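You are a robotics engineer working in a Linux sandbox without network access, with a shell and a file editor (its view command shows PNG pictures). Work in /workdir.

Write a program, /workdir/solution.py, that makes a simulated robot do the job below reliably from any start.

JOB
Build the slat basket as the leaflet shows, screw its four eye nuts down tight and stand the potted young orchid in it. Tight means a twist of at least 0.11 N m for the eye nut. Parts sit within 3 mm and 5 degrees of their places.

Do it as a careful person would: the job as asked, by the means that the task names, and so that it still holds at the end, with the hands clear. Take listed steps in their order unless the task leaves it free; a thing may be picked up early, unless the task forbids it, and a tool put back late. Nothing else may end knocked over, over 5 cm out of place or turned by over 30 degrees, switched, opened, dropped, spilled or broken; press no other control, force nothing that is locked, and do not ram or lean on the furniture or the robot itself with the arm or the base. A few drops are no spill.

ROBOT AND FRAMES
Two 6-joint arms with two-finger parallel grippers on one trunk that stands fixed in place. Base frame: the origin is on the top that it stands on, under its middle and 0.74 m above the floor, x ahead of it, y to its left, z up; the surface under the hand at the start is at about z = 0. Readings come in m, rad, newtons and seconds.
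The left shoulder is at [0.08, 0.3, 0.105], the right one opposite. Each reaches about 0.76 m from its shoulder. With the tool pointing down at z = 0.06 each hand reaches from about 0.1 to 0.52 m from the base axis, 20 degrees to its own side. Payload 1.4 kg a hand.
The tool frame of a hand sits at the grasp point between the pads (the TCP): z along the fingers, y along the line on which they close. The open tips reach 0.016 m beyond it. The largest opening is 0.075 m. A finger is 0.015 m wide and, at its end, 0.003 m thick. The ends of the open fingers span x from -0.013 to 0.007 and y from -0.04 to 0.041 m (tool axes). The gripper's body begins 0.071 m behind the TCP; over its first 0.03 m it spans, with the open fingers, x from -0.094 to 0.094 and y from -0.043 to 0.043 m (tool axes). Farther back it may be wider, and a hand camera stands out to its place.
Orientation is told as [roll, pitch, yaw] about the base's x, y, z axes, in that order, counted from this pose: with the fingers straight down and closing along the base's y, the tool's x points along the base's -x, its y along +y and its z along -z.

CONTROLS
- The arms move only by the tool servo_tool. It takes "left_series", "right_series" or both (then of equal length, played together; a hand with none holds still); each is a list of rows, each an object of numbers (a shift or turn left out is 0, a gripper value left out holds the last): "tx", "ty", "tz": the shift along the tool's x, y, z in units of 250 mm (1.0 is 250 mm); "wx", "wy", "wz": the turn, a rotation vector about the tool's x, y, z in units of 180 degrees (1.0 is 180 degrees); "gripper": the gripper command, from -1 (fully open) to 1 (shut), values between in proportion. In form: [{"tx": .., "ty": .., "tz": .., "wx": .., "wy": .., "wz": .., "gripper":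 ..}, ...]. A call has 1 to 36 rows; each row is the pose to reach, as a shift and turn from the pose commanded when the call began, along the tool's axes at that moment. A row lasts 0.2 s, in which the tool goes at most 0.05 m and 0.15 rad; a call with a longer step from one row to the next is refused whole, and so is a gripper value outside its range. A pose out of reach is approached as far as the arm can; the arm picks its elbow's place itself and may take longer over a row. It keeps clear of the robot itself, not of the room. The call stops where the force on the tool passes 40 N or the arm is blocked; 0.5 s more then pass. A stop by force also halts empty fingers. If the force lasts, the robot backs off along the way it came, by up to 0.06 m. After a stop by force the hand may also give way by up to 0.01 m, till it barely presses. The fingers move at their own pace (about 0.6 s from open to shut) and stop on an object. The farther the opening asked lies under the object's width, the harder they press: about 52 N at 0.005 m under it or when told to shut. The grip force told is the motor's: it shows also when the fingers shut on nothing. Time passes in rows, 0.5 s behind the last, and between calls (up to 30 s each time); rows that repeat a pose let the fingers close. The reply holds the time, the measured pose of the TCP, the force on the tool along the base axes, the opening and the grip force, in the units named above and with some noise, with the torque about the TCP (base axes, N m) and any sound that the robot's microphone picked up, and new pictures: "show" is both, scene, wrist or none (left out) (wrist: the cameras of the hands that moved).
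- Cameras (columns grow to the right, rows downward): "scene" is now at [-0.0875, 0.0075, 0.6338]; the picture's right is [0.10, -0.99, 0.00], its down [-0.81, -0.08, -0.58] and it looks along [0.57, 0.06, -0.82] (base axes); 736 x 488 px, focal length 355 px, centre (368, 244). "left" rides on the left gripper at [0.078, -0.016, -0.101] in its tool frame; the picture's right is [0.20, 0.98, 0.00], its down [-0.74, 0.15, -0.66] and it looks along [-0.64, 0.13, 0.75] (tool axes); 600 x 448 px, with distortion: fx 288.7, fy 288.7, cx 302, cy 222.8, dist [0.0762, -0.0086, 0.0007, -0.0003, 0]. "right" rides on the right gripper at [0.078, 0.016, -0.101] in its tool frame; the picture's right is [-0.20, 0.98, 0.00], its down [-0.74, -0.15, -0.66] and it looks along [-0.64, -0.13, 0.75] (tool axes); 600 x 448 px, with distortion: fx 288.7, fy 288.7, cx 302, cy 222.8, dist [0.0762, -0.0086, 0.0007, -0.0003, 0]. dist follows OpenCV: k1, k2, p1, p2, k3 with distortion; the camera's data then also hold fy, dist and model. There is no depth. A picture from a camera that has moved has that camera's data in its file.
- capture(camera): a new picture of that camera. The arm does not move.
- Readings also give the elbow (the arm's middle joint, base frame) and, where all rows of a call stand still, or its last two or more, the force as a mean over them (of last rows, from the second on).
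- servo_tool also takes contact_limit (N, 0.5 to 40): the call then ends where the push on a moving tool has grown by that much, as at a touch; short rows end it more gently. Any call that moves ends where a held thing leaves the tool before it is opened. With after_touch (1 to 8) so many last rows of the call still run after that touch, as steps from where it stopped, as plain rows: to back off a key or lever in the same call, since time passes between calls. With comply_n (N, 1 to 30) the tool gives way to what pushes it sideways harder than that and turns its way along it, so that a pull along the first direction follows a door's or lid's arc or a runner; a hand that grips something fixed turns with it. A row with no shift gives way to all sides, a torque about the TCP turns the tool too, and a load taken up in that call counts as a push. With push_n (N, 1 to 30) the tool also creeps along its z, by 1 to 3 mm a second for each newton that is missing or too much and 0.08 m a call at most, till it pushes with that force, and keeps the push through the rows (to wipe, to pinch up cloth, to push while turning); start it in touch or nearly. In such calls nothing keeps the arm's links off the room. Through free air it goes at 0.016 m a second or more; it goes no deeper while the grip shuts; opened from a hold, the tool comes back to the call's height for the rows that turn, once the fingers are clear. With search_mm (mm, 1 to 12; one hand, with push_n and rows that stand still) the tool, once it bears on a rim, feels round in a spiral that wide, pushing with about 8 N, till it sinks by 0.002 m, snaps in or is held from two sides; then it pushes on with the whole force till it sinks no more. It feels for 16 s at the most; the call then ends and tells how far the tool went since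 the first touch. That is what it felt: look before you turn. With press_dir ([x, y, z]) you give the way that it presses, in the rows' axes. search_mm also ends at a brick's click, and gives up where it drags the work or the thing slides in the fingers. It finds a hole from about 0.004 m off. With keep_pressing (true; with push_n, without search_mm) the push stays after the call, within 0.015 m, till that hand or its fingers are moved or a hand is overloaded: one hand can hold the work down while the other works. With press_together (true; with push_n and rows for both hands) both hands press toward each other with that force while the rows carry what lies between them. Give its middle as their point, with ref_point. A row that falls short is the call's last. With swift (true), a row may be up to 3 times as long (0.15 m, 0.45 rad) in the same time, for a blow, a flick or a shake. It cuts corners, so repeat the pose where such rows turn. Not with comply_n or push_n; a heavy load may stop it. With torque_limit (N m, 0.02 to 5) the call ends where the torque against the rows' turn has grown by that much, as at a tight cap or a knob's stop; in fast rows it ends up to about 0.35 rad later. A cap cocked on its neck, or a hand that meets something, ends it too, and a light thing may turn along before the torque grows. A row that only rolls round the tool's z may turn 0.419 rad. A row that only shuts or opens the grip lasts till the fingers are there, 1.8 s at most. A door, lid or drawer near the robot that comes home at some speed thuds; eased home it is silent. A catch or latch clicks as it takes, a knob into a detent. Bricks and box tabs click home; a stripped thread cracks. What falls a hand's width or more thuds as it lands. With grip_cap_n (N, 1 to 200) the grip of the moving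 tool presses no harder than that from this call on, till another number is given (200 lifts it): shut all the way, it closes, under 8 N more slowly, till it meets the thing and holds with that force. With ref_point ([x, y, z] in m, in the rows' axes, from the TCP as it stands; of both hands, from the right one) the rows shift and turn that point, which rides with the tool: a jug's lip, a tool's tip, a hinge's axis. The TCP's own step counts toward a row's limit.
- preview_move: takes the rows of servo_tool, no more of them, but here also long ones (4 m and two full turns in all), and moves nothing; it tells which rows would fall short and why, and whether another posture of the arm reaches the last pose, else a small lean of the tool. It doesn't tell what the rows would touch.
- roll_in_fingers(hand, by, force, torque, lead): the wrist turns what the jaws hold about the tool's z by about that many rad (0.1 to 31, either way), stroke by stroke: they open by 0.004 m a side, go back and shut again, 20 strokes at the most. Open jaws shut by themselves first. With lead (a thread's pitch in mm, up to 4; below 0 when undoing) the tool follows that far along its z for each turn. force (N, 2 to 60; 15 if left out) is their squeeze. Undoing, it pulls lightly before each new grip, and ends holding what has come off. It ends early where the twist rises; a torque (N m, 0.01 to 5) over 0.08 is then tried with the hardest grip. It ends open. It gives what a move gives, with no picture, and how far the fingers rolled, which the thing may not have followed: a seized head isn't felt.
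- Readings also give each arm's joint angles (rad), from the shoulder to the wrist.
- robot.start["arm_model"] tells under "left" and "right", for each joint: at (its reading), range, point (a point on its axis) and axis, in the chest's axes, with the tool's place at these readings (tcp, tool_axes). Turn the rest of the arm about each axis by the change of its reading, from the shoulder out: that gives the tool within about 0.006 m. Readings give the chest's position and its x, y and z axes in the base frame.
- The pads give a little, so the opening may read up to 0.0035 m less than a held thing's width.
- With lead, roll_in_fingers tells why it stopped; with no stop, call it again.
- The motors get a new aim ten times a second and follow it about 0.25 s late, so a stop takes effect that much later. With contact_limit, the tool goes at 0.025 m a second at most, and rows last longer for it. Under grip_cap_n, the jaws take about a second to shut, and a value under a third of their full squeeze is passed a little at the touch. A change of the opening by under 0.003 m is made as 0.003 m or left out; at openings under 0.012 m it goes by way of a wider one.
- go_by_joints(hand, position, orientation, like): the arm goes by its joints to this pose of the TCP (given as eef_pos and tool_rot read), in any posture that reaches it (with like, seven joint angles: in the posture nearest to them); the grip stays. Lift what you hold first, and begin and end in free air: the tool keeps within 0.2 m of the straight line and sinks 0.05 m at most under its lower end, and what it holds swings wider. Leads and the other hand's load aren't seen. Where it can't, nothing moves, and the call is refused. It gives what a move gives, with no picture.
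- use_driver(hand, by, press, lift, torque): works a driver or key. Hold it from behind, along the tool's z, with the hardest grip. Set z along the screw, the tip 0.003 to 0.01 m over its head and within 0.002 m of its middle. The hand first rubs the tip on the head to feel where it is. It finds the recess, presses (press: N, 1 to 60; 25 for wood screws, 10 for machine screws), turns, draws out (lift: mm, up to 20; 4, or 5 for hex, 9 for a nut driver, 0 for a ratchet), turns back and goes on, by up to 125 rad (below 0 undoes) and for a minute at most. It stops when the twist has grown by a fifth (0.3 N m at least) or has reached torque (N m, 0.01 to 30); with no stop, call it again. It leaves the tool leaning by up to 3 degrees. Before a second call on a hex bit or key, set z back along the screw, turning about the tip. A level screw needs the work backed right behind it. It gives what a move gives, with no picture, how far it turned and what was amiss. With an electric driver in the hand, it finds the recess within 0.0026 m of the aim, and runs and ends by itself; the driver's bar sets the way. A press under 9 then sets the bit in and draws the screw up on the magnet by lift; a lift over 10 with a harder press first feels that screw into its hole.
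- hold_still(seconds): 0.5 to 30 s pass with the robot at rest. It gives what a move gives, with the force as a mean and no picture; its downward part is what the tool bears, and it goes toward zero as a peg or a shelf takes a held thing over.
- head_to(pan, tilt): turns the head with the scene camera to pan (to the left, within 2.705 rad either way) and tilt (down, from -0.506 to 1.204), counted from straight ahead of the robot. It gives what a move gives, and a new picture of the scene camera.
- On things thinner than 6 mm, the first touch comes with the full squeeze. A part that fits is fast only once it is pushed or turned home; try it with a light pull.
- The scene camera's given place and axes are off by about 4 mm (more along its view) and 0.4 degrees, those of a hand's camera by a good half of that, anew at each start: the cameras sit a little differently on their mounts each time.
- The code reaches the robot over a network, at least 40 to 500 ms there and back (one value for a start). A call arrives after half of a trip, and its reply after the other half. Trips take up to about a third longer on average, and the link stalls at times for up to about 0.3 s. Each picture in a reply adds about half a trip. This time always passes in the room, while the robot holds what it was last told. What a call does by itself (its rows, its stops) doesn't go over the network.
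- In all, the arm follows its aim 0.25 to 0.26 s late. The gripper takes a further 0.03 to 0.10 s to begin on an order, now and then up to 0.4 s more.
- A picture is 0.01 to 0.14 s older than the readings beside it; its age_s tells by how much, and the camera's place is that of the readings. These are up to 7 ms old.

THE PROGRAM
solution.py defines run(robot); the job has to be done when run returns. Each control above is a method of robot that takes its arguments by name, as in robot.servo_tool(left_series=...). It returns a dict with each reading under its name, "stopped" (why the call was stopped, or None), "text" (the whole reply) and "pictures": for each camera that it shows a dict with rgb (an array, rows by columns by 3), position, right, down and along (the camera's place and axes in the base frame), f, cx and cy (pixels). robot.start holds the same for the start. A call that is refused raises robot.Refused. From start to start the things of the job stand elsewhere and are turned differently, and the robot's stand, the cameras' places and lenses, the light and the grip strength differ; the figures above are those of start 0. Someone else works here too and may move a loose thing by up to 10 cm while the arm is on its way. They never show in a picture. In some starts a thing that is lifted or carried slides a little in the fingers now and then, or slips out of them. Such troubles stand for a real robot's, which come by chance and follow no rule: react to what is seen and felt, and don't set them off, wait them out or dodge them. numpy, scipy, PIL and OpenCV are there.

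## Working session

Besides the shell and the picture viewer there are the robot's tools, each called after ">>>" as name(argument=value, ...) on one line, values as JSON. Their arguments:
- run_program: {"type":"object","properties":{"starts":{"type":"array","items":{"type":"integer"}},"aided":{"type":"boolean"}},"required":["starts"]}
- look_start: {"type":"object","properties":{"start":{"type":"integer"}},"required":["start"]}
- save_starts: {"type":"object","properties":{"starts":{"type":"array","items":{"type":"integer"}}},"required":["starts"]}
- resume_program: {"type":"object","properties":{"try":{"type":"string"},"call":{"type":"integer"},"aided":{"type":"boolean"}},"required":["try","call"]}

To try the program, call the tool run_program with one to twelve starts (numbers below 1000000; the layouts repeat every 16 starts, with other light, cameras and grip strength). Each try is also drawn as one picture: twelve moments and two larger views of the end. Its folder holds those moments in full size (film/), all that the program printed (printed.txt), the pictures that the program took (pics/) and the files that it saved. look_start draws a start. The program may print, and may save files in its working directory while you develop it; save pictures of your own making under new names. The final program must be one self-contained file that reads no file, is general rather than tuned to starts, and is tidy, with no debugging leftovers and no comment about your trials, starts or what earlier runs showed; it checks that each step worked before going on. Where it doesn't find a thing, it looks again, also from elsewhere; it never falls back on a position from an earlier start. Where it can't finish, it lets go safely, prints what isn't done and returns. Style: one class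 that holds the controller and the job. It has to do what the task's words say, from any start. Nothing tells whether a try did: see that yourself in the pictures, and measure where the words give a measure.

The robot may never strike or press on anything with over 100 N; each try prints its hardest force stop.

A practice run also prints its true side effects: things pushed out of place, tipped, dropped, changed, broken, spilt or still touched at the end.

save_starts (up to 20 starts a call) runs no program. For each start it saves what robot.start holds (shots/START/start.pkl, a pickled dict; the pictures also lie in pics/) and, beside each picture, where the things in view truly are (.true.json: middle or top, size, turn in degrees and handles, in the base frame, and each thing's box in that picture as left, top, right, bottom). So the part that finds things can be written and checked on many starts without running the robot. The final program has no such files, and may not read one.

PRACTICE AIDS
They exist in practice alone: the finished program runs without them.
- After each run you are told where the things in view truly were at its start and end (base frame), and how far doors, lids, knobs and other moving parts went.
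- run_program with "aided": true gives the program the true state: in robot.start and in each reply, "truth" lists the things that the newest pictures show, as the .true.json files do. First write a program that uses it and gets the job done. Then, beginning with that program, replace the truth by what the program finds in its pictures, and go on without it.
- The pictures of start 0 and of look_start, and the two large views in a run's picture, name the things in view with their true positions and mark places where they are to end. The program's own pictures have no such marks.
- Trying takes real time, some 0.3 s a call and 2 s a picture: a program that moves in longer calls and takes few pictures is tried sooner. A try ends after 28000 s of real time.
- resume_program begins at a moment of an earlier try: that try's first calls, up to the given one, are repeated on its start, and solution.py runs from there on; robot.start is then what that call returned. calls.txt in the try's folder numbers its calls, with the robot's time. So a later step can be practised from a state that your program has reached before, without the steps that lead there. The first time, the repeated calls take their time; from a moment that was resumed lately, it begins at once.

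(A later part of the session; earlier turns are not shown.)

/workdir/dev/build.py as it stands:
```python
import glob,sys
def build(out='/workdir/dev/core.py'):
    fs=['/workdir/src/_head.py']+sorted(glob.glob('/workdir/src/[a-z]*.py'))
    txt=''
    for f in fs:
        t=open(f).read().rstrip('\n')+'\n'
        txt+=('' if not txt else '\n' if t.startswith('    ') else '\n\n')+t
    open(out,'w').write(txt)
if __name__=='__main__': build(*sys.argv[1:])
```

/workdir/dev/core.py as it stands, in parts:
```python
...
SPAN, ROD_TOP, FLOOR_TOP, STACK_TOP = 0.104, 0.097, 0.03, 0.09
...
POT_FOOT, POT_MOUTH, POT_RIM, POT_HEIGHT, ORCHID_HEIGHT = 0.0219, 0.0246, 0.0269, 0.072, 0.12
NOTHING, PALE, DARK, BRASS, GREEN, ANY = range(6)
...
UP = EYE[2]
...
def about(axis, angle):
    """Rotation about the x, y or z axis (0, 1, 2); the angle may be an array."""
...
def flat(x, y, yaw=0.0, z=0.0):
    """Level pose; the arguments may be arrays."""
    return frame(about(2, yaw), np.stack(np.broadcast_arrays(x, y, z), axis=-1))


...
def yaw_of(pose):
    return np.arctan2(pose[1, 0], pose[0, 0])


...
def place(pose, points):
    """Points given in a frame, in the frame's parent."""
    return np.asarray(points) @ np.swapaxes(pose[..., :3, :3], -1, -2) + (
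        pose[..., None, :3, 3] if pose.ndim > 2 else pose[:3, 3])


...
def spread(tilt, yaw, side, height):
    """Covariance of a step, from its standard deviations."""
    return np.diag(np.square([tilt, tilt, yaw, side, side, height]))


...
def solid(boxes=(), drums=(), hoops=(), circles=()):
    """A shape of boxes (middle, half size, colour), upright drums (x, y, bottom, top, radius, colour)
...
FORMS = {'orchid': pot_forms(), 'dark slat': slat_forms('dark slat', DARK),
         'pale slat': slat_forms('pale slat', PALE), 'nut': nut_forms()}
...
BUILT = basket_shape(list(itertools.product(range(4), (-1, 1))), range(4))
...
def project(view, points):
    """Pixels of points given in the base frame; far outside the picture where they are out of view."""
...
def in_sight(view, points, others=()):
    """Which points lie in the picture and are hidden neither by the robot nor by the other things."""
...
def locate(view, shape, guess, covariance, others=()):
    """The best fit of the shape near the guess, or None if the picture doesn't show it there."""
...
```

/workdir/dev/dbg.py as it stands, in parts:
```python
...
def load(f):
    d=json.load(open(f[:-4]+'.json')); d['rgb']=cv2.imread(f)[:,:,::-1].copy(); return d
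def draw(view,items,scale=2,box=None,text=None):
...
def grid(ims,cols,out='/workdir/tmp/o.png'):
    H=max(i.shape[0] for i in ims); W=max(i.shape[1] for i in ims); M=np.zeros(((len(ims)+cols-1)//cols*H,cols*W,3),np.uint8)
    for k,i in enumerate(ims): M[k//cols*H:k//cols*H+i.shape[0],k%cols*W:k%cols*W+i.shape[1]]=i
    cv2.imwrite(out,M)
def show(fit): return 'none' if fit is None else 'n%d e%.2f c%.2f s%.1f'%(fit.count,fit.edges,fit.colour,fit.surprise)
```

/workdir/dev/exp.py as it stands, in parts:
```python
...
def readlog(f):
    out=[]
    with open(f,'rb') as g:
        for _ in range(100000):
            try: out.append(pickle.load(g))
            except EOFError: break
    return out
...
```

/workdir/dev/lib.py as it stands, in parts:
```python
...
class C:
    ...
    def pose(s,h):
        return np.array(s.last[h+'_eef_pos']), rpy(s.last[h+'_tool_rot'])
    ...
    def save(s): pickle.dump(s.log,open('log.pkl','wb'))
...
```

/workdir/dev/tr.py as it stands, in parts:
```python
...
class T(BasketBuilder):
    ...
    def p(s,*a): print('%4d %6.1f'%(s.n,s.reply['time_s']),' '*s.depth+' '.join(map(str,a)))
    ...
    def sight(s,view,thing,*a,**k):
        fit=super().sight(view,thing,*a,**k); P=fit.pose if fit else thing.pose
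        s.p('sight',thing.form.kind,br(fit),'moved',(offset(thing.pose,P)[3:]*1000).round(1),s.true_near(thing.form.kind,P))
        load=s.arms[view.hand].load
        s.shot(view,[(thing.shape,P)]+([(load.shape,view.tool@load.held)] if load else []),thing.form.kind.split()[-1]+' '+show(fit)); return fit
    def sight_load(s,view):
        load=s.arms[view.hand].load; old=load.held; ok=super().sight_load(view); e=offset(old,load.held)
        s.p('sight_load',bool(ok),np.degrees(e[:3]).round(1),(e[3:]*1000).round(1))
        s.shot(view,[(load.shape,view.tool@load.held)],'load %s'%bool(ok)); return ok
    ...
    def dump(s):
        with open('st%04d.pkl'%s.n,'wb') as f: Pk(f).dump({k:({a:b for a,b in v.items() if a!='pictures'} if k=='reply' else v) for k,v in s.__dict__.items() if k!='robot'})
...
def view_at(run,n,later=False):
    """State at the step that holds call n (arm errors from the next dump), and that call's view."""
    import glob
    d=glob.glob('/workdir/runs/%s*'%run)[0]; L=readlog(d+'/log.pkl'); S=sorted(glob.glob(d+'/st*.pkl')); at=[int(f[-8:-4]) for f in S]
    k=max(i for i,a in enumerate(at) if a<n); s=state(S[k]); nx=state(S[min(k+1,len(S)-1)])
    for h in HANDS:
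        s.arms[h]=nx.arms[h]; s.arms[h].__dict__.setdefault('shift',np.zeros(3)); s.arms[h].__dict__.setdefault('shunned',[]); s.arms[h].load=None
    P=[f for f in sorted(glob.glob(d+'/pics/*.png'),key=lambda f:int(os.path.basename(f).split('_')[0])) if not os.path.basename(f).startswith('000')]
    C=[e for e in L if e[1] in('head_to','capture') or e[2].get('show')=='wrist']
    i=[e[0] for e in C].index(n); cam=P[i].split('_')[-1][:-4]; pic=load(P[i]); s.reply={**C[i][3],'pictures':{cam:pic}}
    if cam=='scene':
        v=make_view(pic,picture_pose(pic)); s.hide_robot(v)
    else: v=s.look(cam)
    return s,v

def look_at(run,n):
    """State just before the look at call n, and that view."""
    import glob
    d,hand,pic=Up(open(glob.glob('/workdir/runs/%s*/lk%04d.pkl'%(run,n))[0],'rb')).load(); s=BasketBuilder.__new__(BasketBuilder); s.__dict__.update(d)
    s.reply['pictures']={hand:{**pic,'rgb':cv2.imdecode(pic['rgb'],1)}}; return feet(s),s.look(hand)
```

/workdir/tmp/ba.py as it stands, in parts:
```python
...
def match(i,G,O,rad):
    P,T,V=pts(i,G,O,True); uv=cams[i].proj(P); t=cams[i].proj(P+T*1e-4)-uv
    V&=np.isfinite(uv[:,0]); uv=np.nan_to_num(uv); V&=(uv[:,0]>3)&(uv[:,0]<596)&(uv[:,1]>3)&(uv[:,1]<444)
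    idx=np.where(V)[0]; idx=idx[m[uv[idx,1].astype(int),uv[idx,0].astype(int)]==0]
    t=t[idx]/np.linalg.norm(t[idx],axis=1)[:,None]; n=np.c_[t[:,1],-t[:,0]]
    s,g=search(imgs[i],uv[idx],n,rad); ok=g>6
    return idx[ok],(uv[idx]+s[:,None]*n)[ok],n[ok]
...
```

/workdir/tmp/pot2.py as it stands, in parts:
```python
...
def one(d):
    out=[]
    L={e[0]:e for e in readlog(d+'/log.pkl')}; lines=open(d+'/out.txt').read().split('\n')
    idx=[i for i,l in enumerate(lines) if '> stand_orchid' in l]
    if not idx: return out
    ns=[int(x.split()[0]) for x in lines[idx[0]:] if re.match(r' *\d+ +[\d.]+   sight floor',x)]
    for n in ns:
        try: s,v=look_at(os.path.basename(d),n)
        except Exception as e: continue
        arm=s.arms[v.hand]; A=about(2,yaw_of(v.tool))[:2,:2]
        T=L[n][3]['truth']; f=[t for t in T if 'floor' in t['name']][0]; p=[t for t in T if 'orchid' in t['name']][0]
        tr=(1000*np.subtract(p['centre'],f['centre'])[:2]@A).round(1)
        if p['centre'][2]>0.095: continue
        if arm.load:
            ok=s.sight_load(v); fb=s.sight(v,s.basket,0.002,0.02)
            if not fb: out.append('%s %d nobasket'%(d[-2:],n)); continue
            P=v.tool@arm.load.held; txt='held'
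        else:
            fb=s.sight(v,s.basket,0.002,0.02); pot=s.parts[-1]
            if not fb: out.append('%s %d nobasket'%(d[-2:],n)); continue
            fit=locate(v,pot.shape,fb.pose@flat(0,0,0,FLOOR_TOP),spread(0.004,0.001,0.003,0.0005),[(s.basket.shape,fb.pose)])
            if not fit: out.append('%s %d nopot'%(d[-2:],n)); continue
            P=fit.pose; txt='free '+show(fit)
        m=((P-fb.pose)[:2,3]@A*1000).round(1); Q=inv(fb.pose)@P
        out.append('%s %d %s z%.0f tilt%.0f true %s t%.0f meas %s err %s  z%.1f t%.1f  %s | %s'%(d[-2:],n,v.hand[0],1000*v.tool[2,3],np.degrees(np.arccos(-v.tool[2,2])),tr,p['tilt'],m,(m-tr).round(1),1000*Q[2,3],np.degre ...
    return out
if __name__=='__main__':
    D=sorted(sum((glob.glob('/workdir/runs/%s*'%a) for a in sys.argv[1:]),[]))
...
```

View /workdir/tmp/a.png

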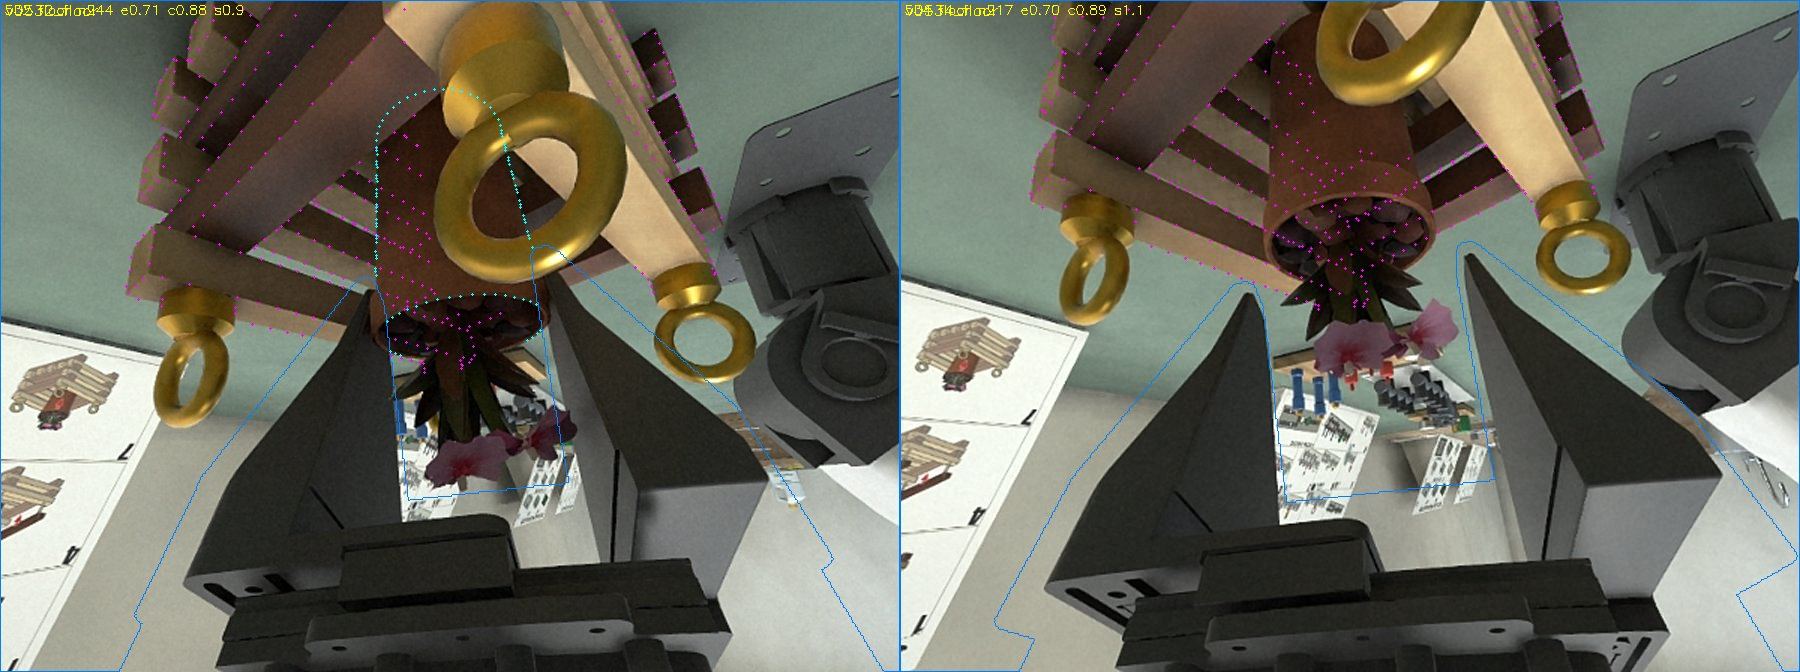

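```bash
cd /workdir; cat > tmp/pv.py <<'E'
import sys; sys.path.insert(0,'/workdir/dev')
from tr import *
ims=[]
for a in sys.argv[1:]:
    r,n=a.split(':'); s,v=look_at(r,int(n)); fb=s.sight(v,s.basket,0.002,0.02); pot=s.parts[-1]
    fit=locate(v,pot.shape,fb.pose@flat(0,0,0,FLOOR_TOP),spread(0.004,0.001,0.003,0.004),[(s.basket.shape,fb.pose)])
    c=project(v,place(fit.pose,np.array([0,0,0.05])))
    print(a,show(fit),(inv(fb.pose)@fit.pose)[:3,3]*1000)
    v.rgb=255*(v.rgb/255)**0.65
    ims.append(draw(v,[(pot.shape,fit.pose)],scale=3.5,box=(c[0]-90,max(c[1]-100,0),180,200),text=a))
grid(ims,3,'/workdir/tmp/a.png')
E
python3 tmp/pv.py 042_start65:534 042_start71:580 042_start67:537 042_start62:525 042_start63:495 042_start64:568
```

```text
042_start65:534 n81 e0.94 c0.87 s1.9 [ 1.0848 -0.6949 32.4422]
042_start71:580 n100 e0.89 c0.88 s1.5 [ 0.3546 -0.047  32.6667]
042_start67:537 n92 e0.92 c0.90 s2.9 [-0.4743  0.2685 31.7278]
042_start62:525 n79 e0.87 c0.91 s0.9 [ 0.6741  0.6261 32.7686]
042_start63:495 n68 e0.91 c0.91 s1.6 [-2.3299  1.8595 32.7526]
042_start64:568 n68 e0.91 c0.83 s3.5 [ 2.1047  2.9709 33.7842]
```

View /workdir/tmp/a.png

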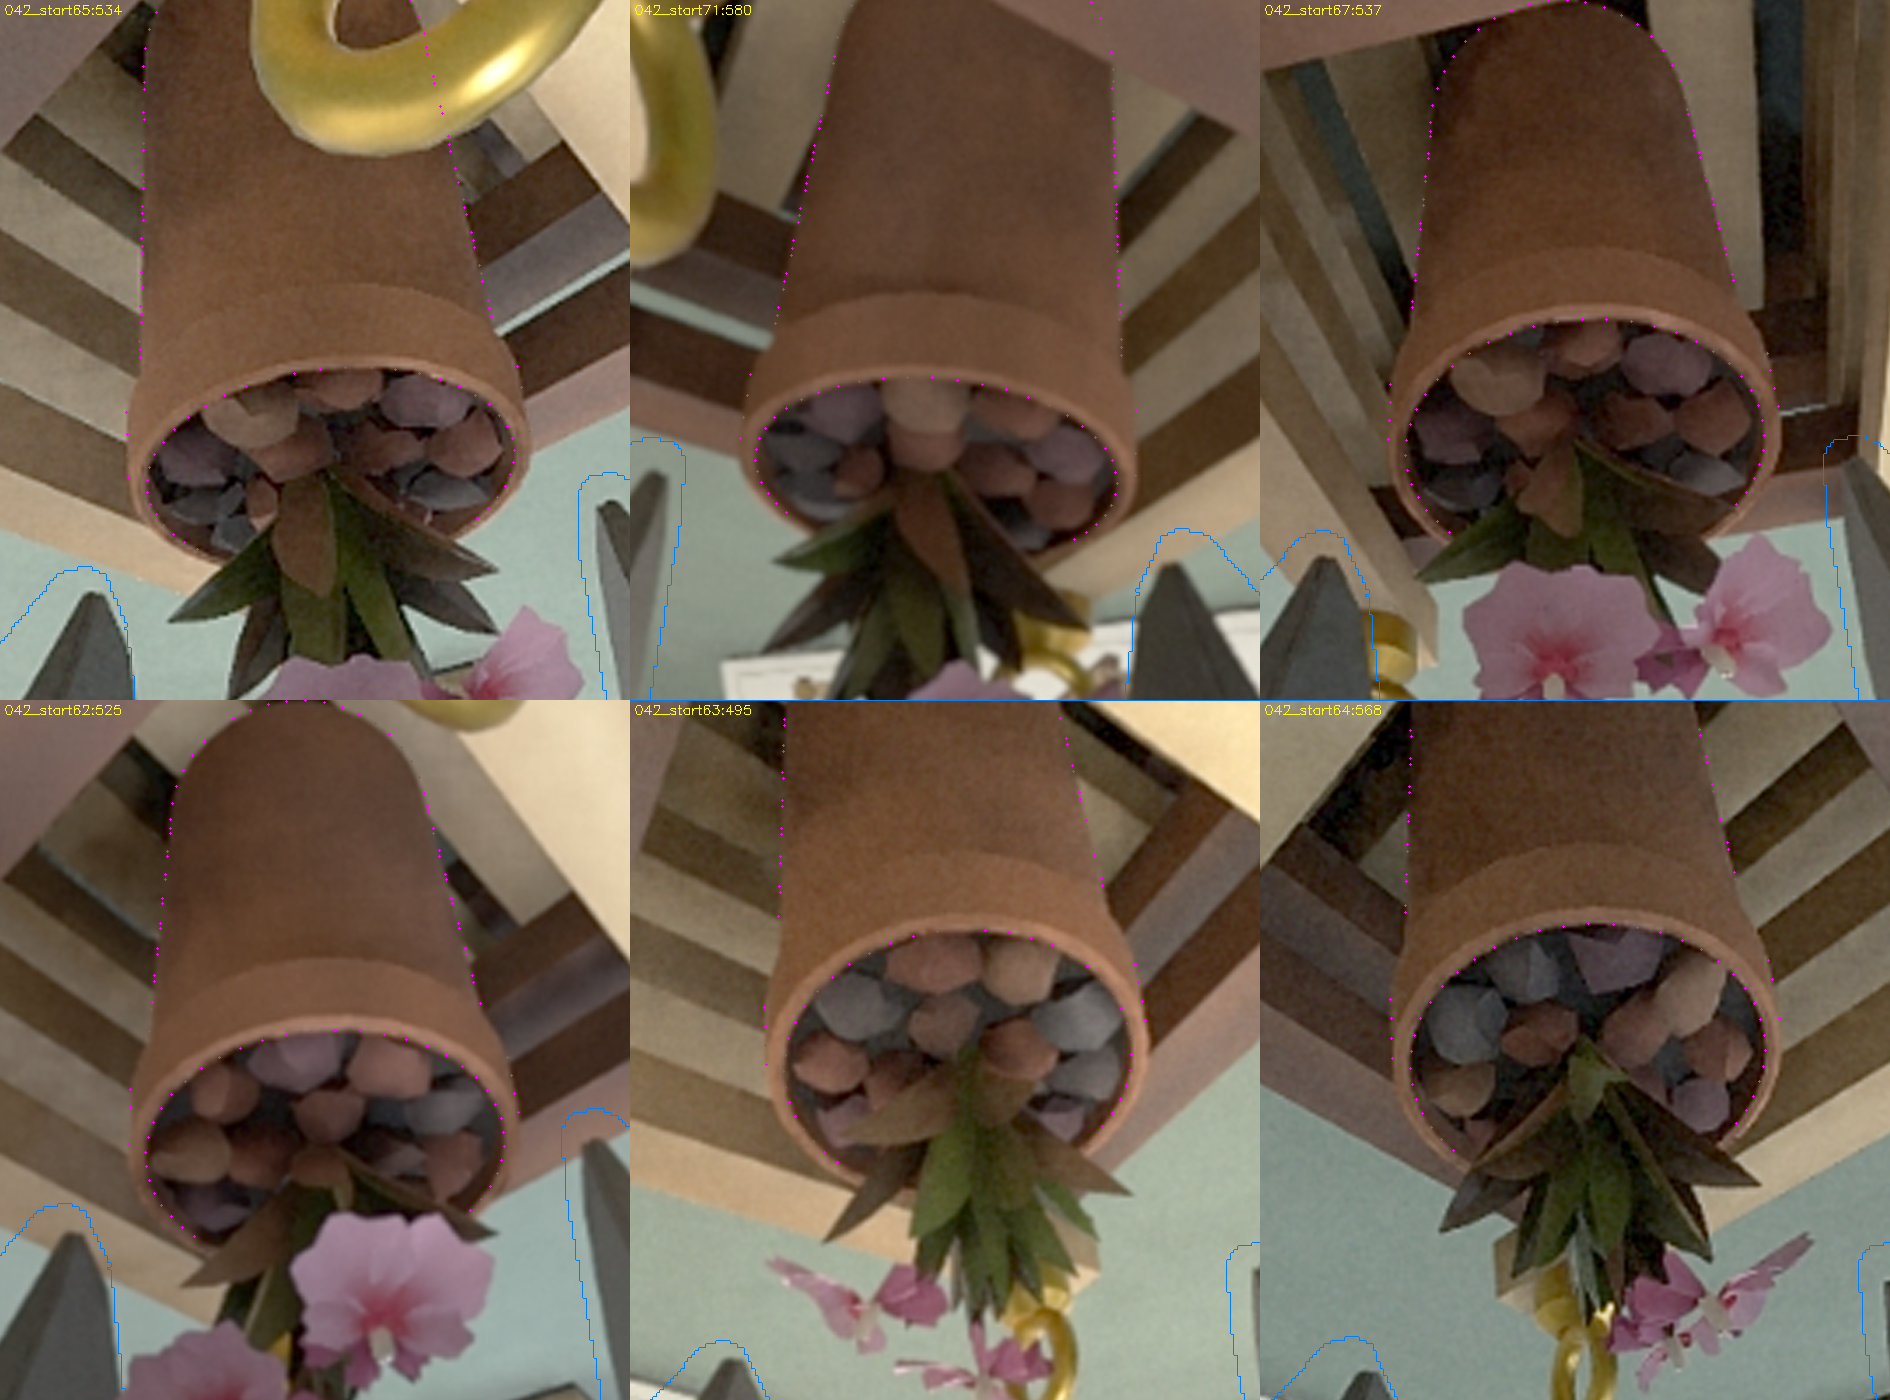

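```bash
cd /workdir; cat > tmp/pot3.py <<'E'
import sys,glob,re; sys.path.insert(0,'/workdir/dev')
from tr import *
from multiprocessing import Pool
def one(d):
    out=[]
    L={e[0]:e for e in readlog(d+'/log.pkl')}; lines=open(d+'/out.txt').read().split('\n')
    idx=[i for i,l in enumerate(lines) if '> stand_orchid' in l]
    if not idx: return out
    ns=[int(x.split()[0]) for x in lines[idx[0]:] if re.match(r' *\d+ +[\d.]+   sight floor',x)]
    for n in ns:
        try: s,v=look_at(os.path.basename(d),n)
        except Exception as e: continue
        arm=s.arms[v.hand]
        T=L[n][3]['truth']; f=[t for t in T if 'floor' in t['name']][0]; p=[t for t in T if 'orchid' in t['name']][0]
        if p['centre'][2]>0.095: continue
        tr=np.subtract(p['centre'],f['centre'])*[1,1,0]
        if arm.load: s.sight_load(v)
        fb=s.sight(v,s.basket,0.002,0.02)
        if not fb: continue
        out.append((d[-2:],n,bool(arm.load),SimpleNamespace(**{k:x for k,x in vars(v).items()}),fb.pose,tr,list(s.basket.seats),list(s.basket.nuts),p['tilt'],fb.edges))
    return out
if __name__=='__main__':
    D=sorted(sum((glob.glob('/workdir/runs/%s*'%a) for a in sys.argv[1:]),[]))
    with Pool(2) as p: R=sum(p.map(one,D),[])
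    for r in R: r[3].colours=r[3].colours.astype(np.float16); r[3].rgb=r[3].rgb.astype(np.uint8)
    pickle.dump(R,open('/workdir/tmp/pots.pkl','wb')); print(len(R))
E
python3 tmp/pot3.py 040 041 042; ls -la tmp/pots.pkl; df -h /workdir | tail -1
cat > tmp/pot4.py <<'E'
import sys; sys.path.insert(0,'/workdir/dev')
from tr import *
R=pickle.load(open('/workdir/tmp/pots.pkl','rb')); shape=FORMS['orchid'][0].shape
rows=[]
for d,n,held,v,B,tr,seats,nuts,tilt,be in R:
    v.colours=v.colours.astype(np.float32)
    fit=locate(v,shape,B@flat(0,0,0,FLOOR_TOP+0.002),spread(0.002,0.001,0.003,0.004),[(BUILT,B)])
    if not fit: print(d,n,'none'); continue
    A=about(2,yaw_of(v.tool)); m=place(inv(B),fit.pose[:3,3]); m=about(2,yaw_of(B))@m
    e=(m-tr-FLOOR_TOP*UP)@A*1000; ray=(v.pose[:3,3]-place(fit.pose,POT_HEIGHT*UP))@A*1000
    rows.append([held,*e,*ray,fit.edges,be])
rows=np.array(rows); np.save('/workdir/tmp/potrows.npy',rows)
for h in (0,1):
    r=rows[(rows[:,0]==h)&(rows[:,7]>0.7)]; print(h,len(r),(rows[:,0]==h).sum(),'mean',r[:,1:].mean(0).round(2),'sd',r[:,1:4].std(0).round(2),'corr xz',np.corrcoef(r[:,1],r[:,3])[0,1])
E
python3 tmp/pot4.py
```

```text
/dev/vda        252G   12G   71G  14% /multiprocessing.pool.RemoteTraceback: 
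"""
Traceback (most recent call last):
  File "/workdir/tmp/pot3.py", line 6, in one
    L={e[0]:e for e in readlog(d+'/log.pkl')}; lines=open(d+'/out.txt').read().split('\n')
                       ~~~~~~~^^^^^^^^^^^^^^
  File "/workdir/dev/exp.py", line 31, in readlog
    with open(f,'rb') as g:
         ~~~~^^^^^^^^
FileNotFoundError: [Errno 2] No such file or directory: '/workdir/runs/040_start5/log.pkl'
"""

The above exception was the direct cause of the following exception:

Traceback (most recent call last):
  File "/workdir/tmp/pot3.py", line 24, in <module>
    with Pool(2) as p: R=sum(p.map(one,D),[])
                             ~~~~~^^^^^^^
FileNotFoundError: [Errno 2] No such file or directory: '/workdir/runs/040_start5/log.pkl'
ls: cannot access 'tmp/pots.pkl': No such file or directory
Traceback (most recent call last):
  File "/workdir/tmp/pot4.py", line 3, in <module>
    R=pickle.load(open('/workdir/tmp/pots.pkl','rb')); shape=FORMS['orchid'][0].shape
                  ~~~~^^^^^^^^^^^^^^^^^^^^^^^^^^^^^^
FileNotFoundError: [Errno 2] No such file or directory: '/workdir/tmp/pots.pkl'
```

```bash
cd /workdir; python3 tmp/pot3.py 041 042; python3 tmp/pot4.py
```

```text
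72
0 33 33 mean [  1.03   0.02   2.55 114.55  -9.05  85.2    0.89   0.75] sd [0.61 0.65 0.54] corr xz 0.4663441624859863
1 35 39 mean [  1.63  -0.24   2.75 114.79 -12.42  53.58   0.83   0.68] sd [1.92 0.77 0.98] corr xz 0.851383504515897
```

```bash
cd /workdir; cat > tmp/pot5.py <<'E'
import sys; sys.path.insert(0,'/workdir/dev')
from tr import *
from multiprocessing import Pool
R=pickle.load(open('/workdir/tmp/pots.pkl','rb'))
def mk(foot,mouth,rim,H,band,taper):
    wall = [(0, 0, z, z + band/10, foot + taper * (z + band/20), DARK) for z in np.arange(10) * band/10]
    top = [(0, 0, band, H, rim, DARK), (0, 0, band, H + 0.0001, mouth, ANY), (0, 0, H, ORCHID_HEIGHT, 0.018, ANY)]
    return solid(drums=wall + top, circles=[(0, 0, 0, foot + 0.0002, -1, 1), (0, 0, H, mouth, 1, 0)])
def ev(a):
    par,tilt,zs=a; shape=mk(*par); rows=[]
    for d,n,held,v,B,tr,seats,nuts,_,be in R:
        v=SimpleNamespace(**{**vars(v),'colours':v.colours.astype(np.float32)})
        fit=locate(v,shape,B@flat(0,0,0,FLOOR_TOP),spread(tilt,0.001,0.003,zs),[(BUILT,B)])
        if not fit: rows.append([held]+[np.nan]*5); continue
        A=about(2,yaw_of(v.tool)); m=about(2,yaw_of(B))@place(inv(B),fit.pose[:3,3])
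        rows.append([held,*((m-tr-FLOOR_TOP*UP)@A*1000),fit.edges,fit.surprise])
    rows=np.array(rows); out=str(a)
    for h in (0,1):
        r=rows[rows[:,0]==h][:,1:]; out+='\n   held%d nan%d mean %s sd %s max %.1f'%(h,np.isnan(r[:,0]).sum(),np.nanmean(r,0).round(2),np.nanstd(r[:,:3],0).round(2),np.nanmax(norm(r[:,:2],axis=1)))
    return out
if __name__=='__main__':
    C=eval(sys.argv[1])
    with Pool(2) as p:
        for o in p.imap(ev,C): print(o,flush=True)
E
time python3 tmp/pot5.py "[((0.0219,0.0246,0.0269,0.072,0.06,0.054),0.004,0.0005),((0.0221,0.0248,0.0271,0.074,0.062,0.053),0.004,0.0005),((0.0221,0.0248,0.0271,0.074,0.062,0.053),0.002,0.004),((0.022,0.0247,0.027,0.074,0.063,0.05),0.004,0.0005),((0.022,0.025,0.027,0.074,0.062,0.053),0.004,0.0005),((0.022,0.0248,0.027,0.075,0.064,0.053),0.004,0.0005)]"
```

```text
((0.0219, 0.0246, 0.0269, 0.072, 0.06, 0.054), 0.004, 0.0005)
   held0 nan0 mean [ 0.26  0.13  1.61  0.82 11.82] sd [0.78 0.63 0.43] max 3.0
   held1 nan0 mean [-1.56  0.87  0.65  0.77  5.62] sd [2.38 0.79 0.64] max 6.2
((0.0221, 0.0248, 0.0271, 0.074, 0.062, 0.053), 0.004, 0.0005)
   held0 nan0 mean [-0.09  0.07 -0.1   0.9   2.34] sd [0.65 0.63 0.29] max 1.9
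   held1 nan0 mean [ 0.16  0.   -0.    0.82  1.59] sd [0.94 0.55 0.37] max 3.2
((0.0221, 0.0248, 0.0271, 0.074, 0.062, 0.053), 0.002, 0.004)
   held0 nan0 mean [ 0.09  0.09 -0.16  0.88  0.94] sd [0.65 0.65 0.48] max 1.7
   held1 nan0 mean [ 0.98 -0.35  0.48  0.81  0.91] sd [1.9  0.87 1.1 ] max 5.1
((0.022, 0.0247, 0.027, 0.074, 0.063, 0.05), 0.004, 0.0005)
   held0 nan0 mean [0.47 0.04 0.23 0.9  2.06] sd [0.6  0.64 0.28] max 1.5
   held1 nan1 mean [0.55 0.03 0.18 0.83 1.34] sd [0.87 0.47 0.26] max 2.4
((0.022, 0.025, 0.027, 0.074, 0.062, 0.053), 0.004, 0.0005)
   held0 nan0 mean [-0.11  0.1  -0.22  0.91  1.49] sd [0.61 0.63 0.3 ] max 1.7
   held1 nan0 mean [0.15 0.03 0.09 0.83 1.24] sd [0.95 0.6  0.31] max 3.0
((0.022, 0.0248, 0.027, 0.075, 0.064, 0.053), 0.004, 0.0005)
   held0 nan0 mean [ 0.26  0.03 -0.78  0.89  4.64] sd [0.61 0.64 0.35] max 1.5
   held1 nan0 mean [ 1.33 -0.41 -0.26  0.82  2.64] sd [1.32 0.81 0.52] max 4.5
real	0m43.191s
user	1m19.769s
sys	0m2.271s
```

```bash
cd /workdir; cat > tmp/col.py <<'E'
import sys,glob; sys.path.insert(0,'/workdir/dev')
from tr import *
C=[]
for f in sorted(glob.glob('/workdir/runs/042_start70/lk*.pkl')):
    n=int(f[-8:-4]); s,v=look_at('042_start70',n)
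    P=np.array([(0,0,0),(0,0,0.1),(0.05,0.05,0),(0.05,-0.05,0)]); 
    if in_sight(v,P).all() and (place(inv(v.pose),P)[:,2]>0.05).all(): C.append((norm(v.pose[:3,3]),n,v))
C.sort(key=lambda c:c[0]); print([(round(c[0],2),c[1]) for c in C])
ims=[]
for _,n,v in C[:6]:
    im=cv2.resize(np.uint8(255*(v.rgb[:,:,::-1]/255)**0.7),None,fx=1.1,fy=1.1)
    ring=about(2,np.arange(0,6.28,0.1))[:,:,0]
    for P,c in ((0.06*ring,(0,0,255)),(np.outer(np.arange(0,0.3,0.02),UP),(0,255,255))):
        for u in project(v,P): cv2.circle(im,tuple(np.round(u*1.1).astype(int)),1,c,-1)
    cv2.putText(im,str(n),(5,20),0,0.6,(0,255,255)); ims.append(im)
grid(ims,3,'/workdir/tmp/a.png')
E
python3 tmp/col.py; cat tmp/slips.py | head -30
```

```text
[(np.float64(0.32), 175), (np.float64(0.33), 103), (np.float64(0.33), 102), (np.float64(0.33), 101), (np.float64(0.33), 170), (np.float64(0.33), 650), (np.float64(0.33), 171), (np.float64(0.34), 606), (np.float64(0.34), 592), (np.float64(0.34), 646), (np.float64(0.38), 594), (np.float64(0.38), 638), (np.float64(0.4), 613), (np.float64(0.41), 559)]
import sys,glob,re; sys.path.insert(0,'/workdir/dev')
from exp import readlog
import numpy as np
for d in sorted(sum((glob.glob('/workdir/runs/%s*'%a) for a in sys.argv[1:]),[])):
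    try: L={e[0]:e for e in readlog(d+'/log.pkl')}; lines=open(d+'/out.txt').read().split('\n')
    except Exception: continue
    for i,l in enumerate(lines):
        if 'is not in the fingers' in l and '!!' in l:
            n=int(l.split()[0]); g=[x for x in lines[:i] if '> grasp' in x]
            if not g: continue
            g=g[-1]; m=re.search(r'grasp (\w+) ([a-z ]+)~?\(([-\d.]+),([-\d.]+)',g); p=np.array([float(m.group(3)),float(m.group(4))]); k=m.group(2); h=m.group(1)
            a=int(g.split()[0]); key={'nut':'eye nut'}.get(k,k)
            before=[t for j in range(max(1,a-60),a+1) for t in L[j][3].get('truth') or [] if key in t['name']]
            after=[t for j in range(n,min(n+3,max(L))+1) for t in L[j][3].get('truth') or [] if key in t['name'] and t['centre'][2]<0.1]
            new=[t for t in after if all(np.linalg.norm(np.subtract(t['centre'],b['centre']))>0.002 for b in before)]
            fl=[t for j in range(1,n+1) for t in L[j][3].get('truth') or [] if 'floor' in t['name']][-1]
            txt=[x for x in lines[max(0,i-3):i] if ' . ' in x and ('left the' in x or 'leaves' in x or 'stopped' in x or 'thud' in x)]
            t=new[-1] if new else None
            print(d[-11:],n,k,'calls after grasp',n-a,'from',p.round(),'tool',(np.array(L[n][3][h+'_eef_pos'])*1000).round(),'landed',t and ((np.array(t['centre'])*1000).round(),t['tilt'],'d %.0f'%np.hypot(*(np.array(t['centre'][:2])*1000-p)),'basket %.0f'%(1000*np.hypot(*np.subtract(t['centre'],fl['centre'])[:2]))))
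```

View /workdir/tmp/a.png

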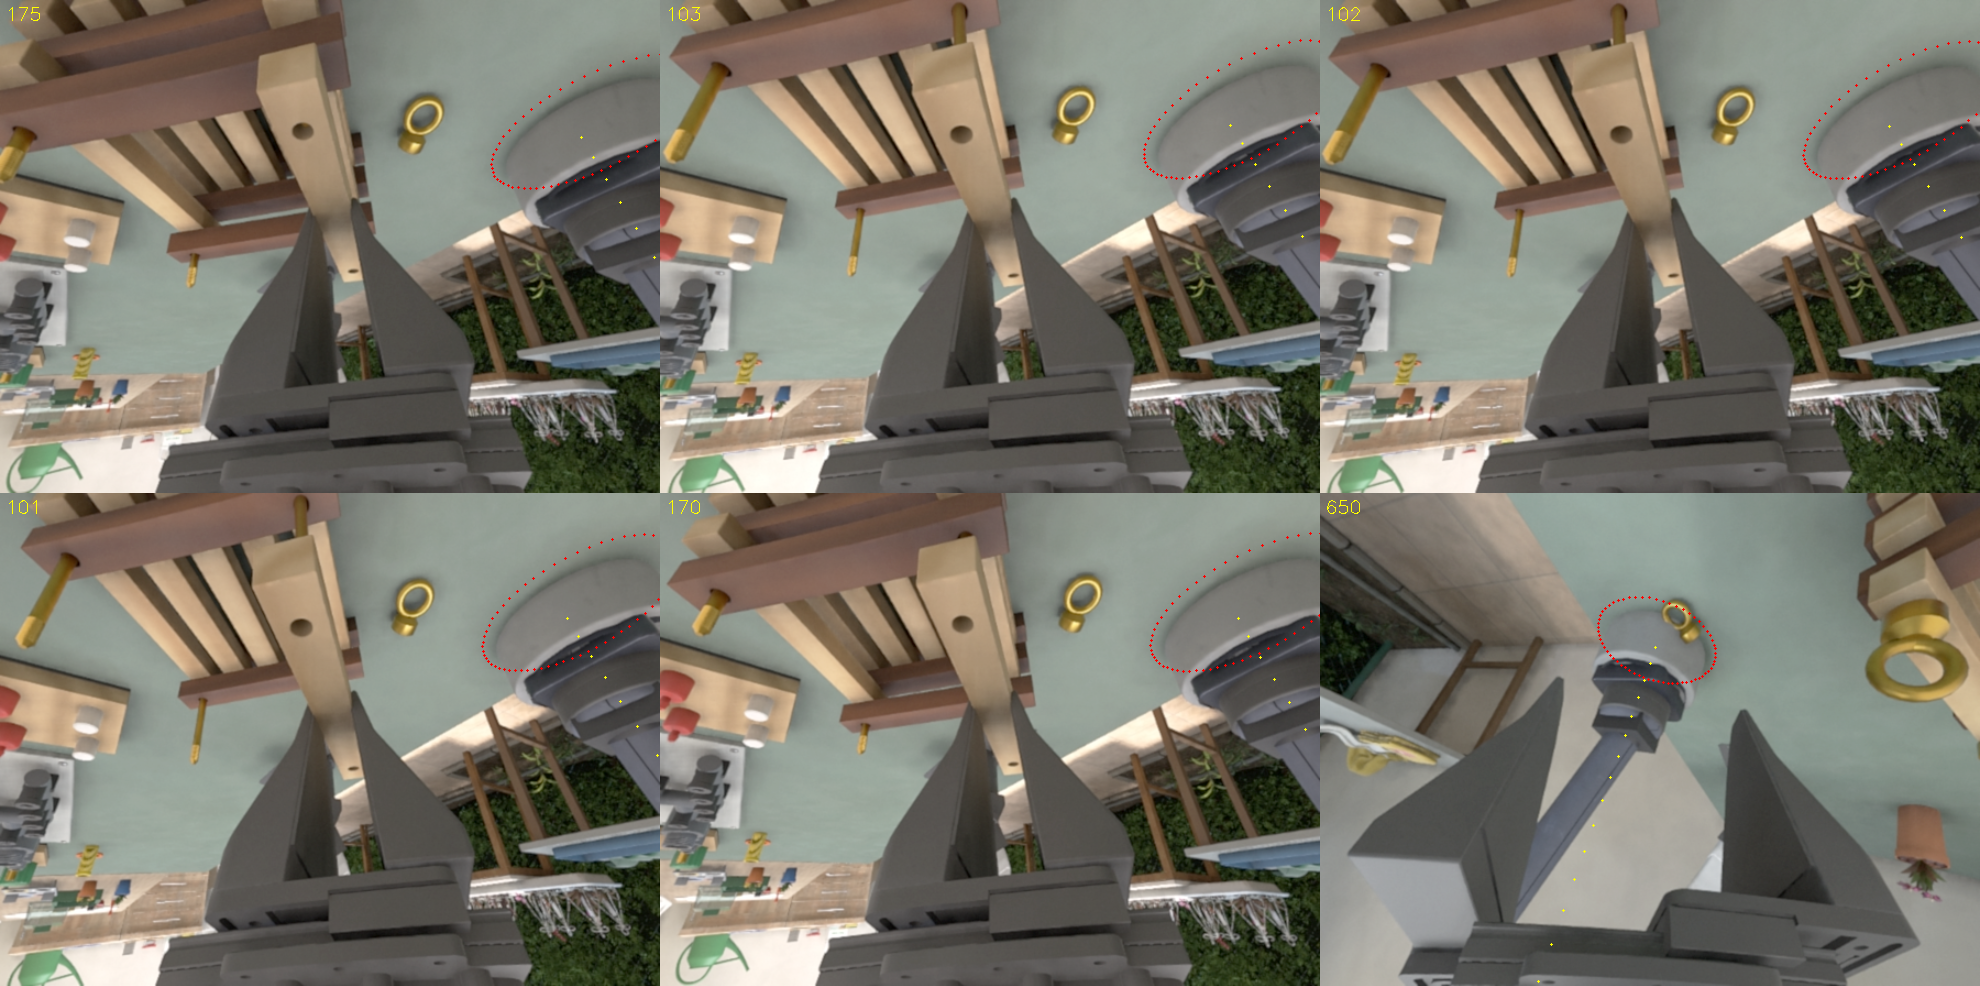

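```bash
cd /workdir; python3 tmp/slips.py 03 041 042 | sed 's/array//g' | cut -c1-190
```

```text
030_start19 176 nut calls after grasp 6 from [ 290. -161.] tool [ 294. -114.  109.] landed (([ 223., -106.,    6.]), 103, 'd 87', 'basket 111')
030_start19 226 nut calls after grasp 27 from [ 431. -320.] tool [141. -59. 126.] landed None
030_start20 320 nut calls after grasp 54 from [365. 425.] tool [252.  64. 119.] landed None
030_start21 371 nut calls after grasp 93 from [249. 170.] tool [186. -45. 123.] landed None
034_start30 140 pale slat calls after grasp 4 from [ 340. -259.] tool [ 348. -255.   56.] landed None
034_start31 70 pale slat calls after grasp 5 from [ 434. -309.] tool [ 425. -258.  156.] landed (([ 437., -305.,    8.]), 0, 'd 5', 'basket 406')
034_start31 176 nut calls after grasp 7 from [ 352. -174.] tool [ 429. -278.   33.] landed (([ 425., -276.,   18.]), 0, 'd 125', 'basket 376')
034_start31 250 nut calls after grasp 4 from [127. -59.] tool [152. -72.  53.] landed (([119., -41.,   6.]), 103, 'd 20', 'basket 119')
034_start31 260 nut calls after grasp 6 from [ 221. -149.] tool [372. -41.  52.] landed (([404., -20.,   6.]), 103, 'd 224', 'basket 199')
037_start32 230 nut calls after grasp 5 from [312. 332.] tool [296. 242. 148.] landed (([318., 311.,  18.]), 0, 'd 22', 'basket 209')
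037_start32 384 nut calls after grasp 4 from [356.  52.] tool [357.  20.  46.] landed (([356.,  26.,   6.]), 103, 'd 26', 'basket 155')
037_start32 402 nut calls after grasp 3 from [110. -75.] tool [121. -78.  32.] landed None
037_start32 550 orchid calls after grasp 4 from [ 379. -212.] tool [ 384. -216.  103.] landed (([ 383., -216.,   61.]), 2, 'd 5', 'basket 365')
037_start33 384 nut calls after grasp 3 from [ 175. -133.] tool [ 171. -126.   34.] landed (([ 178., -126.,   18.]), 0, 'd 8', 'basket 226')
037_start33 392 nut calls after grasp 4 from [ 175. -134.] tool [ 170. -127.   34.] landed None
037_start33 496 nut calls after grasp 3 from [ 135. -122.] tool [ 129. -114.   33.] landed None
037_start36 204 nut calls after grasp 5 from [376. 468.] tool [397. 386. 145.] landed (([424., 461.,  12.]), 77, 'd 49', 'basket 579')
037_start36 302 nut calls after grasp 8 from [201. 192.] tool [320. 236.  18.] landed (([327., 236.,   6.]), 103, 'd 134', 'basket 332')
037_start36 408 nut calls after grasp 5 from [186. 143.] tool [255.   6. 189.] landed (([354., 100.,   6.]), 103, 'd 174', 'basket 219')
037_start36 419 nut calls after grasp 7 from [370.  86.] tool [348. 102. 137.] landed (([383., 103.,   6.]), 103, 'd 22', 'basket 239')
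037_start37 424 nut calls after grasp 5 from [ 92. 100.] tool [ 85. 110. 171.] landed (([106.,  75.,  12.]), 77, 'd 28', 'basket 184')
037_start39 435 nut calls after grasp 3 from [522. 350.] tool [522. 372.  18.] landed (([528., 362.,  12.]), 77, 'd 13', 'basket 406')
038_start40 325 nut calls after grasp 4 from [380. -20.] tool [389. -11.  23.] landed (([382., -15.,  12.]), 77, 'd 6', 'basket 181')
038_start41 260 nut calls after grasp 6 from [447. 119.] tool [455. 141.  18.] landed (([457., 131.,  12.]), 77, 'd 16', 'basket 307')
038_start41 360 nut calls after grasp 9 from [448. 117.] tool [334. 167.  47.] landed (([395., 153.,   6.]), 103, 'd 64', 'basket 284')
038_start42 444 nut calls after grasp 4 from [ 539. -309.] tool [ 565. -300.   27.] landed None
038_start45 550 orchid calls after grasp 6 from [ 164. -210.] tool [ 156. -210.  114.] landed (([ 154., -209.,   60.]), 0, 'd 10', 'basket 286')
041_start50 144 pale slat calls after grasp 6 from [ 519. -569.] tool [ 536. -459.  232.] landed (([ 539., -552.,    8.]), 0, 'd 26', 'basket 618')
041_start50 359 nut calls after grasp 6 from [ 360. -312.] tool [ 297. -395.   47.] landed (([ 324., -351.,   18.]), 0, 'd 53', 'basket 341')
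041_start51 175 nut calls after grasp 6 from [ 435. -359.] tool [ 443. -344.  141.] landed (([ 444., -346.,   18.]), 0, 'd 16', 'basket 361')
041_start52 402 nut calls after grasp 7 from [175. 140.] tool [329.  32.  38.] landed (([323.,  35.,   6.]), 103, 'd 181', 'basket 168')
041_start52 492 orchid calls after grasp 5 from [ 338. -233.] tool [ 326. -231.  102.] landed (([ 331., -232.,   60.]), 0, 'd 7', 'basket 179')
041_start57 28 pale slat calls after grasp 6 from [148. -31.] tool [247. -92.  73.] landed (([215., -63.,   8.]), 0, 'd 74', 'basket 247')
041_start57 444 nut calls after grasp 5 from [328. 161.] tool [332. 187.  49.] landed (([330., 170.,  18.]), 0, 'd 10', 'basket 292')
042_start61 184 pale slat calls after grasp 7 from [ 538. -269.] tool [376.  33. 223.] landed (([419.,  -8.,   8.]), 0, 'd 287', 'basket 237')
042_start61 208 nut calls after grasp 7 from [316. 161.] tool [416. 230.  86.] landed (([389., 248.,   6.]), 103, 'd 113', 'basket 240')
042_start61 405 nut calls after grasp 7 from [ 402. -186.] tool [332. -47. 186.] landed (([361., -14.,  12.]), 77, 'd 177', 'basket 195')
042_start64 159 pale slat calls after grasp 7 from [ 542. -241.] tool [ 486. -268.   66.] landed (([ 503., -255.,    8.]), 0, 'd 42', 'basket 473')
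042_start65 354 nut calls after grasp 8 from [ 249. -116.] tool [ 239. -109.   29.] landed (([ 250., -108.,   18.]), 0, 'd 9', 'basket 206')
042_start65 441 nut calls after grasp 6 from [446. 154.] tool [457. 185.  50.] landed (([453., 183.,   6.]), 103, 'd 29', 'basket 259')
042_start70 16 dark slat calls after grasp 5 from [250. 104.] tool [240. 109.  55.] landed (([245., 106.,   8.]), 0, 'd 6', 'basket 283')
042_start70 54 nut calls after grasp 5 from [119.  62.] tool [116.  54.  35.] landed None
042_start70 222 nut calls after grasp 6 from [130. -94.] tool [141. -16. 208.] landed (([39., 41.,  6.]), 103, 'd 163', 'basket 198')
042_start70 250 nut calls after grasp 5 from [441.  72.] tool [438.  78.  66.] landed None
042_start70 260 nut calls after grasp 6 from [440.  71.] tool [370.  91. 155.] landed (([477.,  72.,   6.]), 103, 'd 37', 'basket 248')
042_start70 440 nut calls after grasp 6 from [ 268. -163.] tool [ 372. -139.   78.] landed (([ 354., -182.,   12.]), 77, 'd 88', 'basket 305')
```

```bash
cd /workdir; cp -r src tmp/src_042; cat dev/ed.py; cat tmp/mk.sh; ls dev; cat dev/exp.py | head -50
```

```text
def sub(p,a,b):
    s=open('/workdir/'+p).read(); assert s.count(a)==1,(p,s.count(a),a); open('/workdir/'+p,'w').write(s.replace(a,b))
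def fn(p,name,new):
    """Replace a function or method (up to the next def/section at the same or lower depth)."""
    import re
    s=open('/workdir/'+p).read(); m=re.search(r'^( *)def %s\('%name,s,re.M); assert m,name
    e=re.search(r'^ {0,%d}(def |# ---|class |[A-Z_]+ = )'%len(m.group(1)),s[m.end():],re.M); j=m.end()+e.start() if e else len(s)
    old=s[m.start():j]; tail=old[len(old.rstrip('\n')):]
    open('/workdir/'+p,'w').write(s[:m.start()]+(new.strip('\n')+tail if new.strip() else '')+s[j:])
cd /workdir/dev; python3 build.py; (timeout 570 python3 ../tmp/mock.py 0 1 2 3 4 5 6 7 > ../tmp/m1.txt 2>&1 ) & timeout 560 python3 ../tmp/mock.py 8 9 10 11 12 13 14 15 > ../tmp/m2.txt 2>&1; wait; grep -v "basket is built" ../tmp/m1.txt ../tmp/m2.txt -h | uniq | sed -E 's/ v\([^)]*\)/v/g; s/ [LR]:[a-z][0-4]\.[0-9]v?//g; s/ [LR]:n~(6|7|12|13)\.[0-9]\*?v//g; s/ CROWD6@[0-9/]*v?//g' | cut -c1-320
__pycache__
build.py
core.py
core_old.py
dbg.py
ed.py
exp.py
geo.py
lib.py
old_022.py
old_024.py
tr.py
x1.py
from dbg import *
import time, sys
def watchdog(sec):
    import threading, os, signal
    def boom(*a): raise TimeoutError('watchdog')
    try: signal.signal(signal.SIGALRM,boom); signal.alarm(int(sec))
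    except Exception as e: print('no alarm',e)
    def kill():
        time.sleep(sec+20); print('watchdog kill'); sys.stdout.flush(); os._exit(3)
    threading.Thread(target=kill,daemon=True).start()
def down(x,y,z,yaw=0,tilt=0): return frame(about(2,yaw)@about(1,-tilt)@DOWN,(x,y,z))
class X(BasketBuilder):
    n=0
    def call(self,control,**kw):
        r=super().call(control,**kw); self.n+=1
        if r.get('truth'): self.truth=r['truth']
        with open('log.pkl','ab') as f: pickle.dump((self.n,control,{k:v for k,v in kw.items() if 'series' not in k},r),f)
        return r
    def say(s,h,tag=''):
        L=s.reply; std=('time_s','left_','right_','chest','head pan')
        ex=[l for l in L['text'].split('\n') if not l.startswith(std) and 'joints allow' not in l]
        e=offset(s.arms[h].aim,s.read_pose(h))
        print(s.n,tag,'tool',(s.tool(h)[:3,3]*1000).round(1),'err',np.degrees(e[:3]).round(1),(e[3:]*1000).round(1),'F',L[h+'_force'],'T',L[h+'_wrist_torque'],'w',L[h+'_grip_width'],L[h+'_gripper_force'],'t',L['time_s'],ex or '')
    def tr(s,name): return [(t['centre'],t['yaw'],t['tilt'],{k:v for k,v in t.items() if k not in('name','centre','yaw','tilt','size','foot_top_z')}) for t in s.truth if name in t['name']]
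    def dump(s,name): pickle.dump({k:v for k,v in s.__dict__.items() if k not in('robot','reply')},open(name,'wb'))
    @classmethod
    def resume(cls,robot,name):
        s=cls.__new__(cls); s.__dict__.update(pickle.load(open(name,'rb'))); s.robot=robot; s.reply=robot.start; return s
def readlog(f):
    out=[]
    with open(f,'rb') as g:
        for _ in range(100000):
            try: out.append(pickle.load(g))
            except EOFError: break
    return out
def quickcal(s,h):
    arm=s.arms[h]; t=[t for t in s.robot.start['truth'] if 'floor' in t['name']][0]
    if s.basket.pose is None: s.basket_stands_at(flat(*t['centre'][:2],np.radians(t['yaw'])),0.002,0.02)
    B=s.basket.pose; bs=basket_shape(); az=np.arctan2(*(B[:2,3]-arm.base[:2])[::-1])
    for yaw,tilt,back,z in[(0,0.2,-0.03,0.16),(1.2,0.0,-0.02,0.14),(0,0.6,0.02,0.15),(-1.2,0.0,-0.02,0.14),(0,0,-0.02,0.14)]:
        g=down(B[0,3]-back*np.cos(az+yaw),B[1,3]-back*np.sin(az+yaw),z,az+yaw,tilt)
        if inverse(arm,g)[1]<0.03: continue
        s.move(h,g,pace=1,look=True,opening=0.075,free=True)
        v=s.look(h); fit=locate(v,bs,s.basket.pose,s.seen_doubt(v,B)+spread(0,0.02,0.004,0))
        if fit: s.calibrate(v,fit)
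def best(arm,poses): return max(poses,key=lambda g:inverse(arm,g)[1]-0.1*abs(inverse(arm,g)[0][5]))
def pr(tag,e): print('   ',tag,np.degrees(e[:3]).round(2),(e[3:]*1000).round(2))
def pickslat(s,h,t):
    arm=s.arms[h]; sh=slat_shape(DARK if 'dark' in t['name'] else PALE); S=flat(*t['centre'][:2],np.radians(t['yaw']),0.0075)
    rel=frame(DOWN,(0.002,0,0.0115))
```

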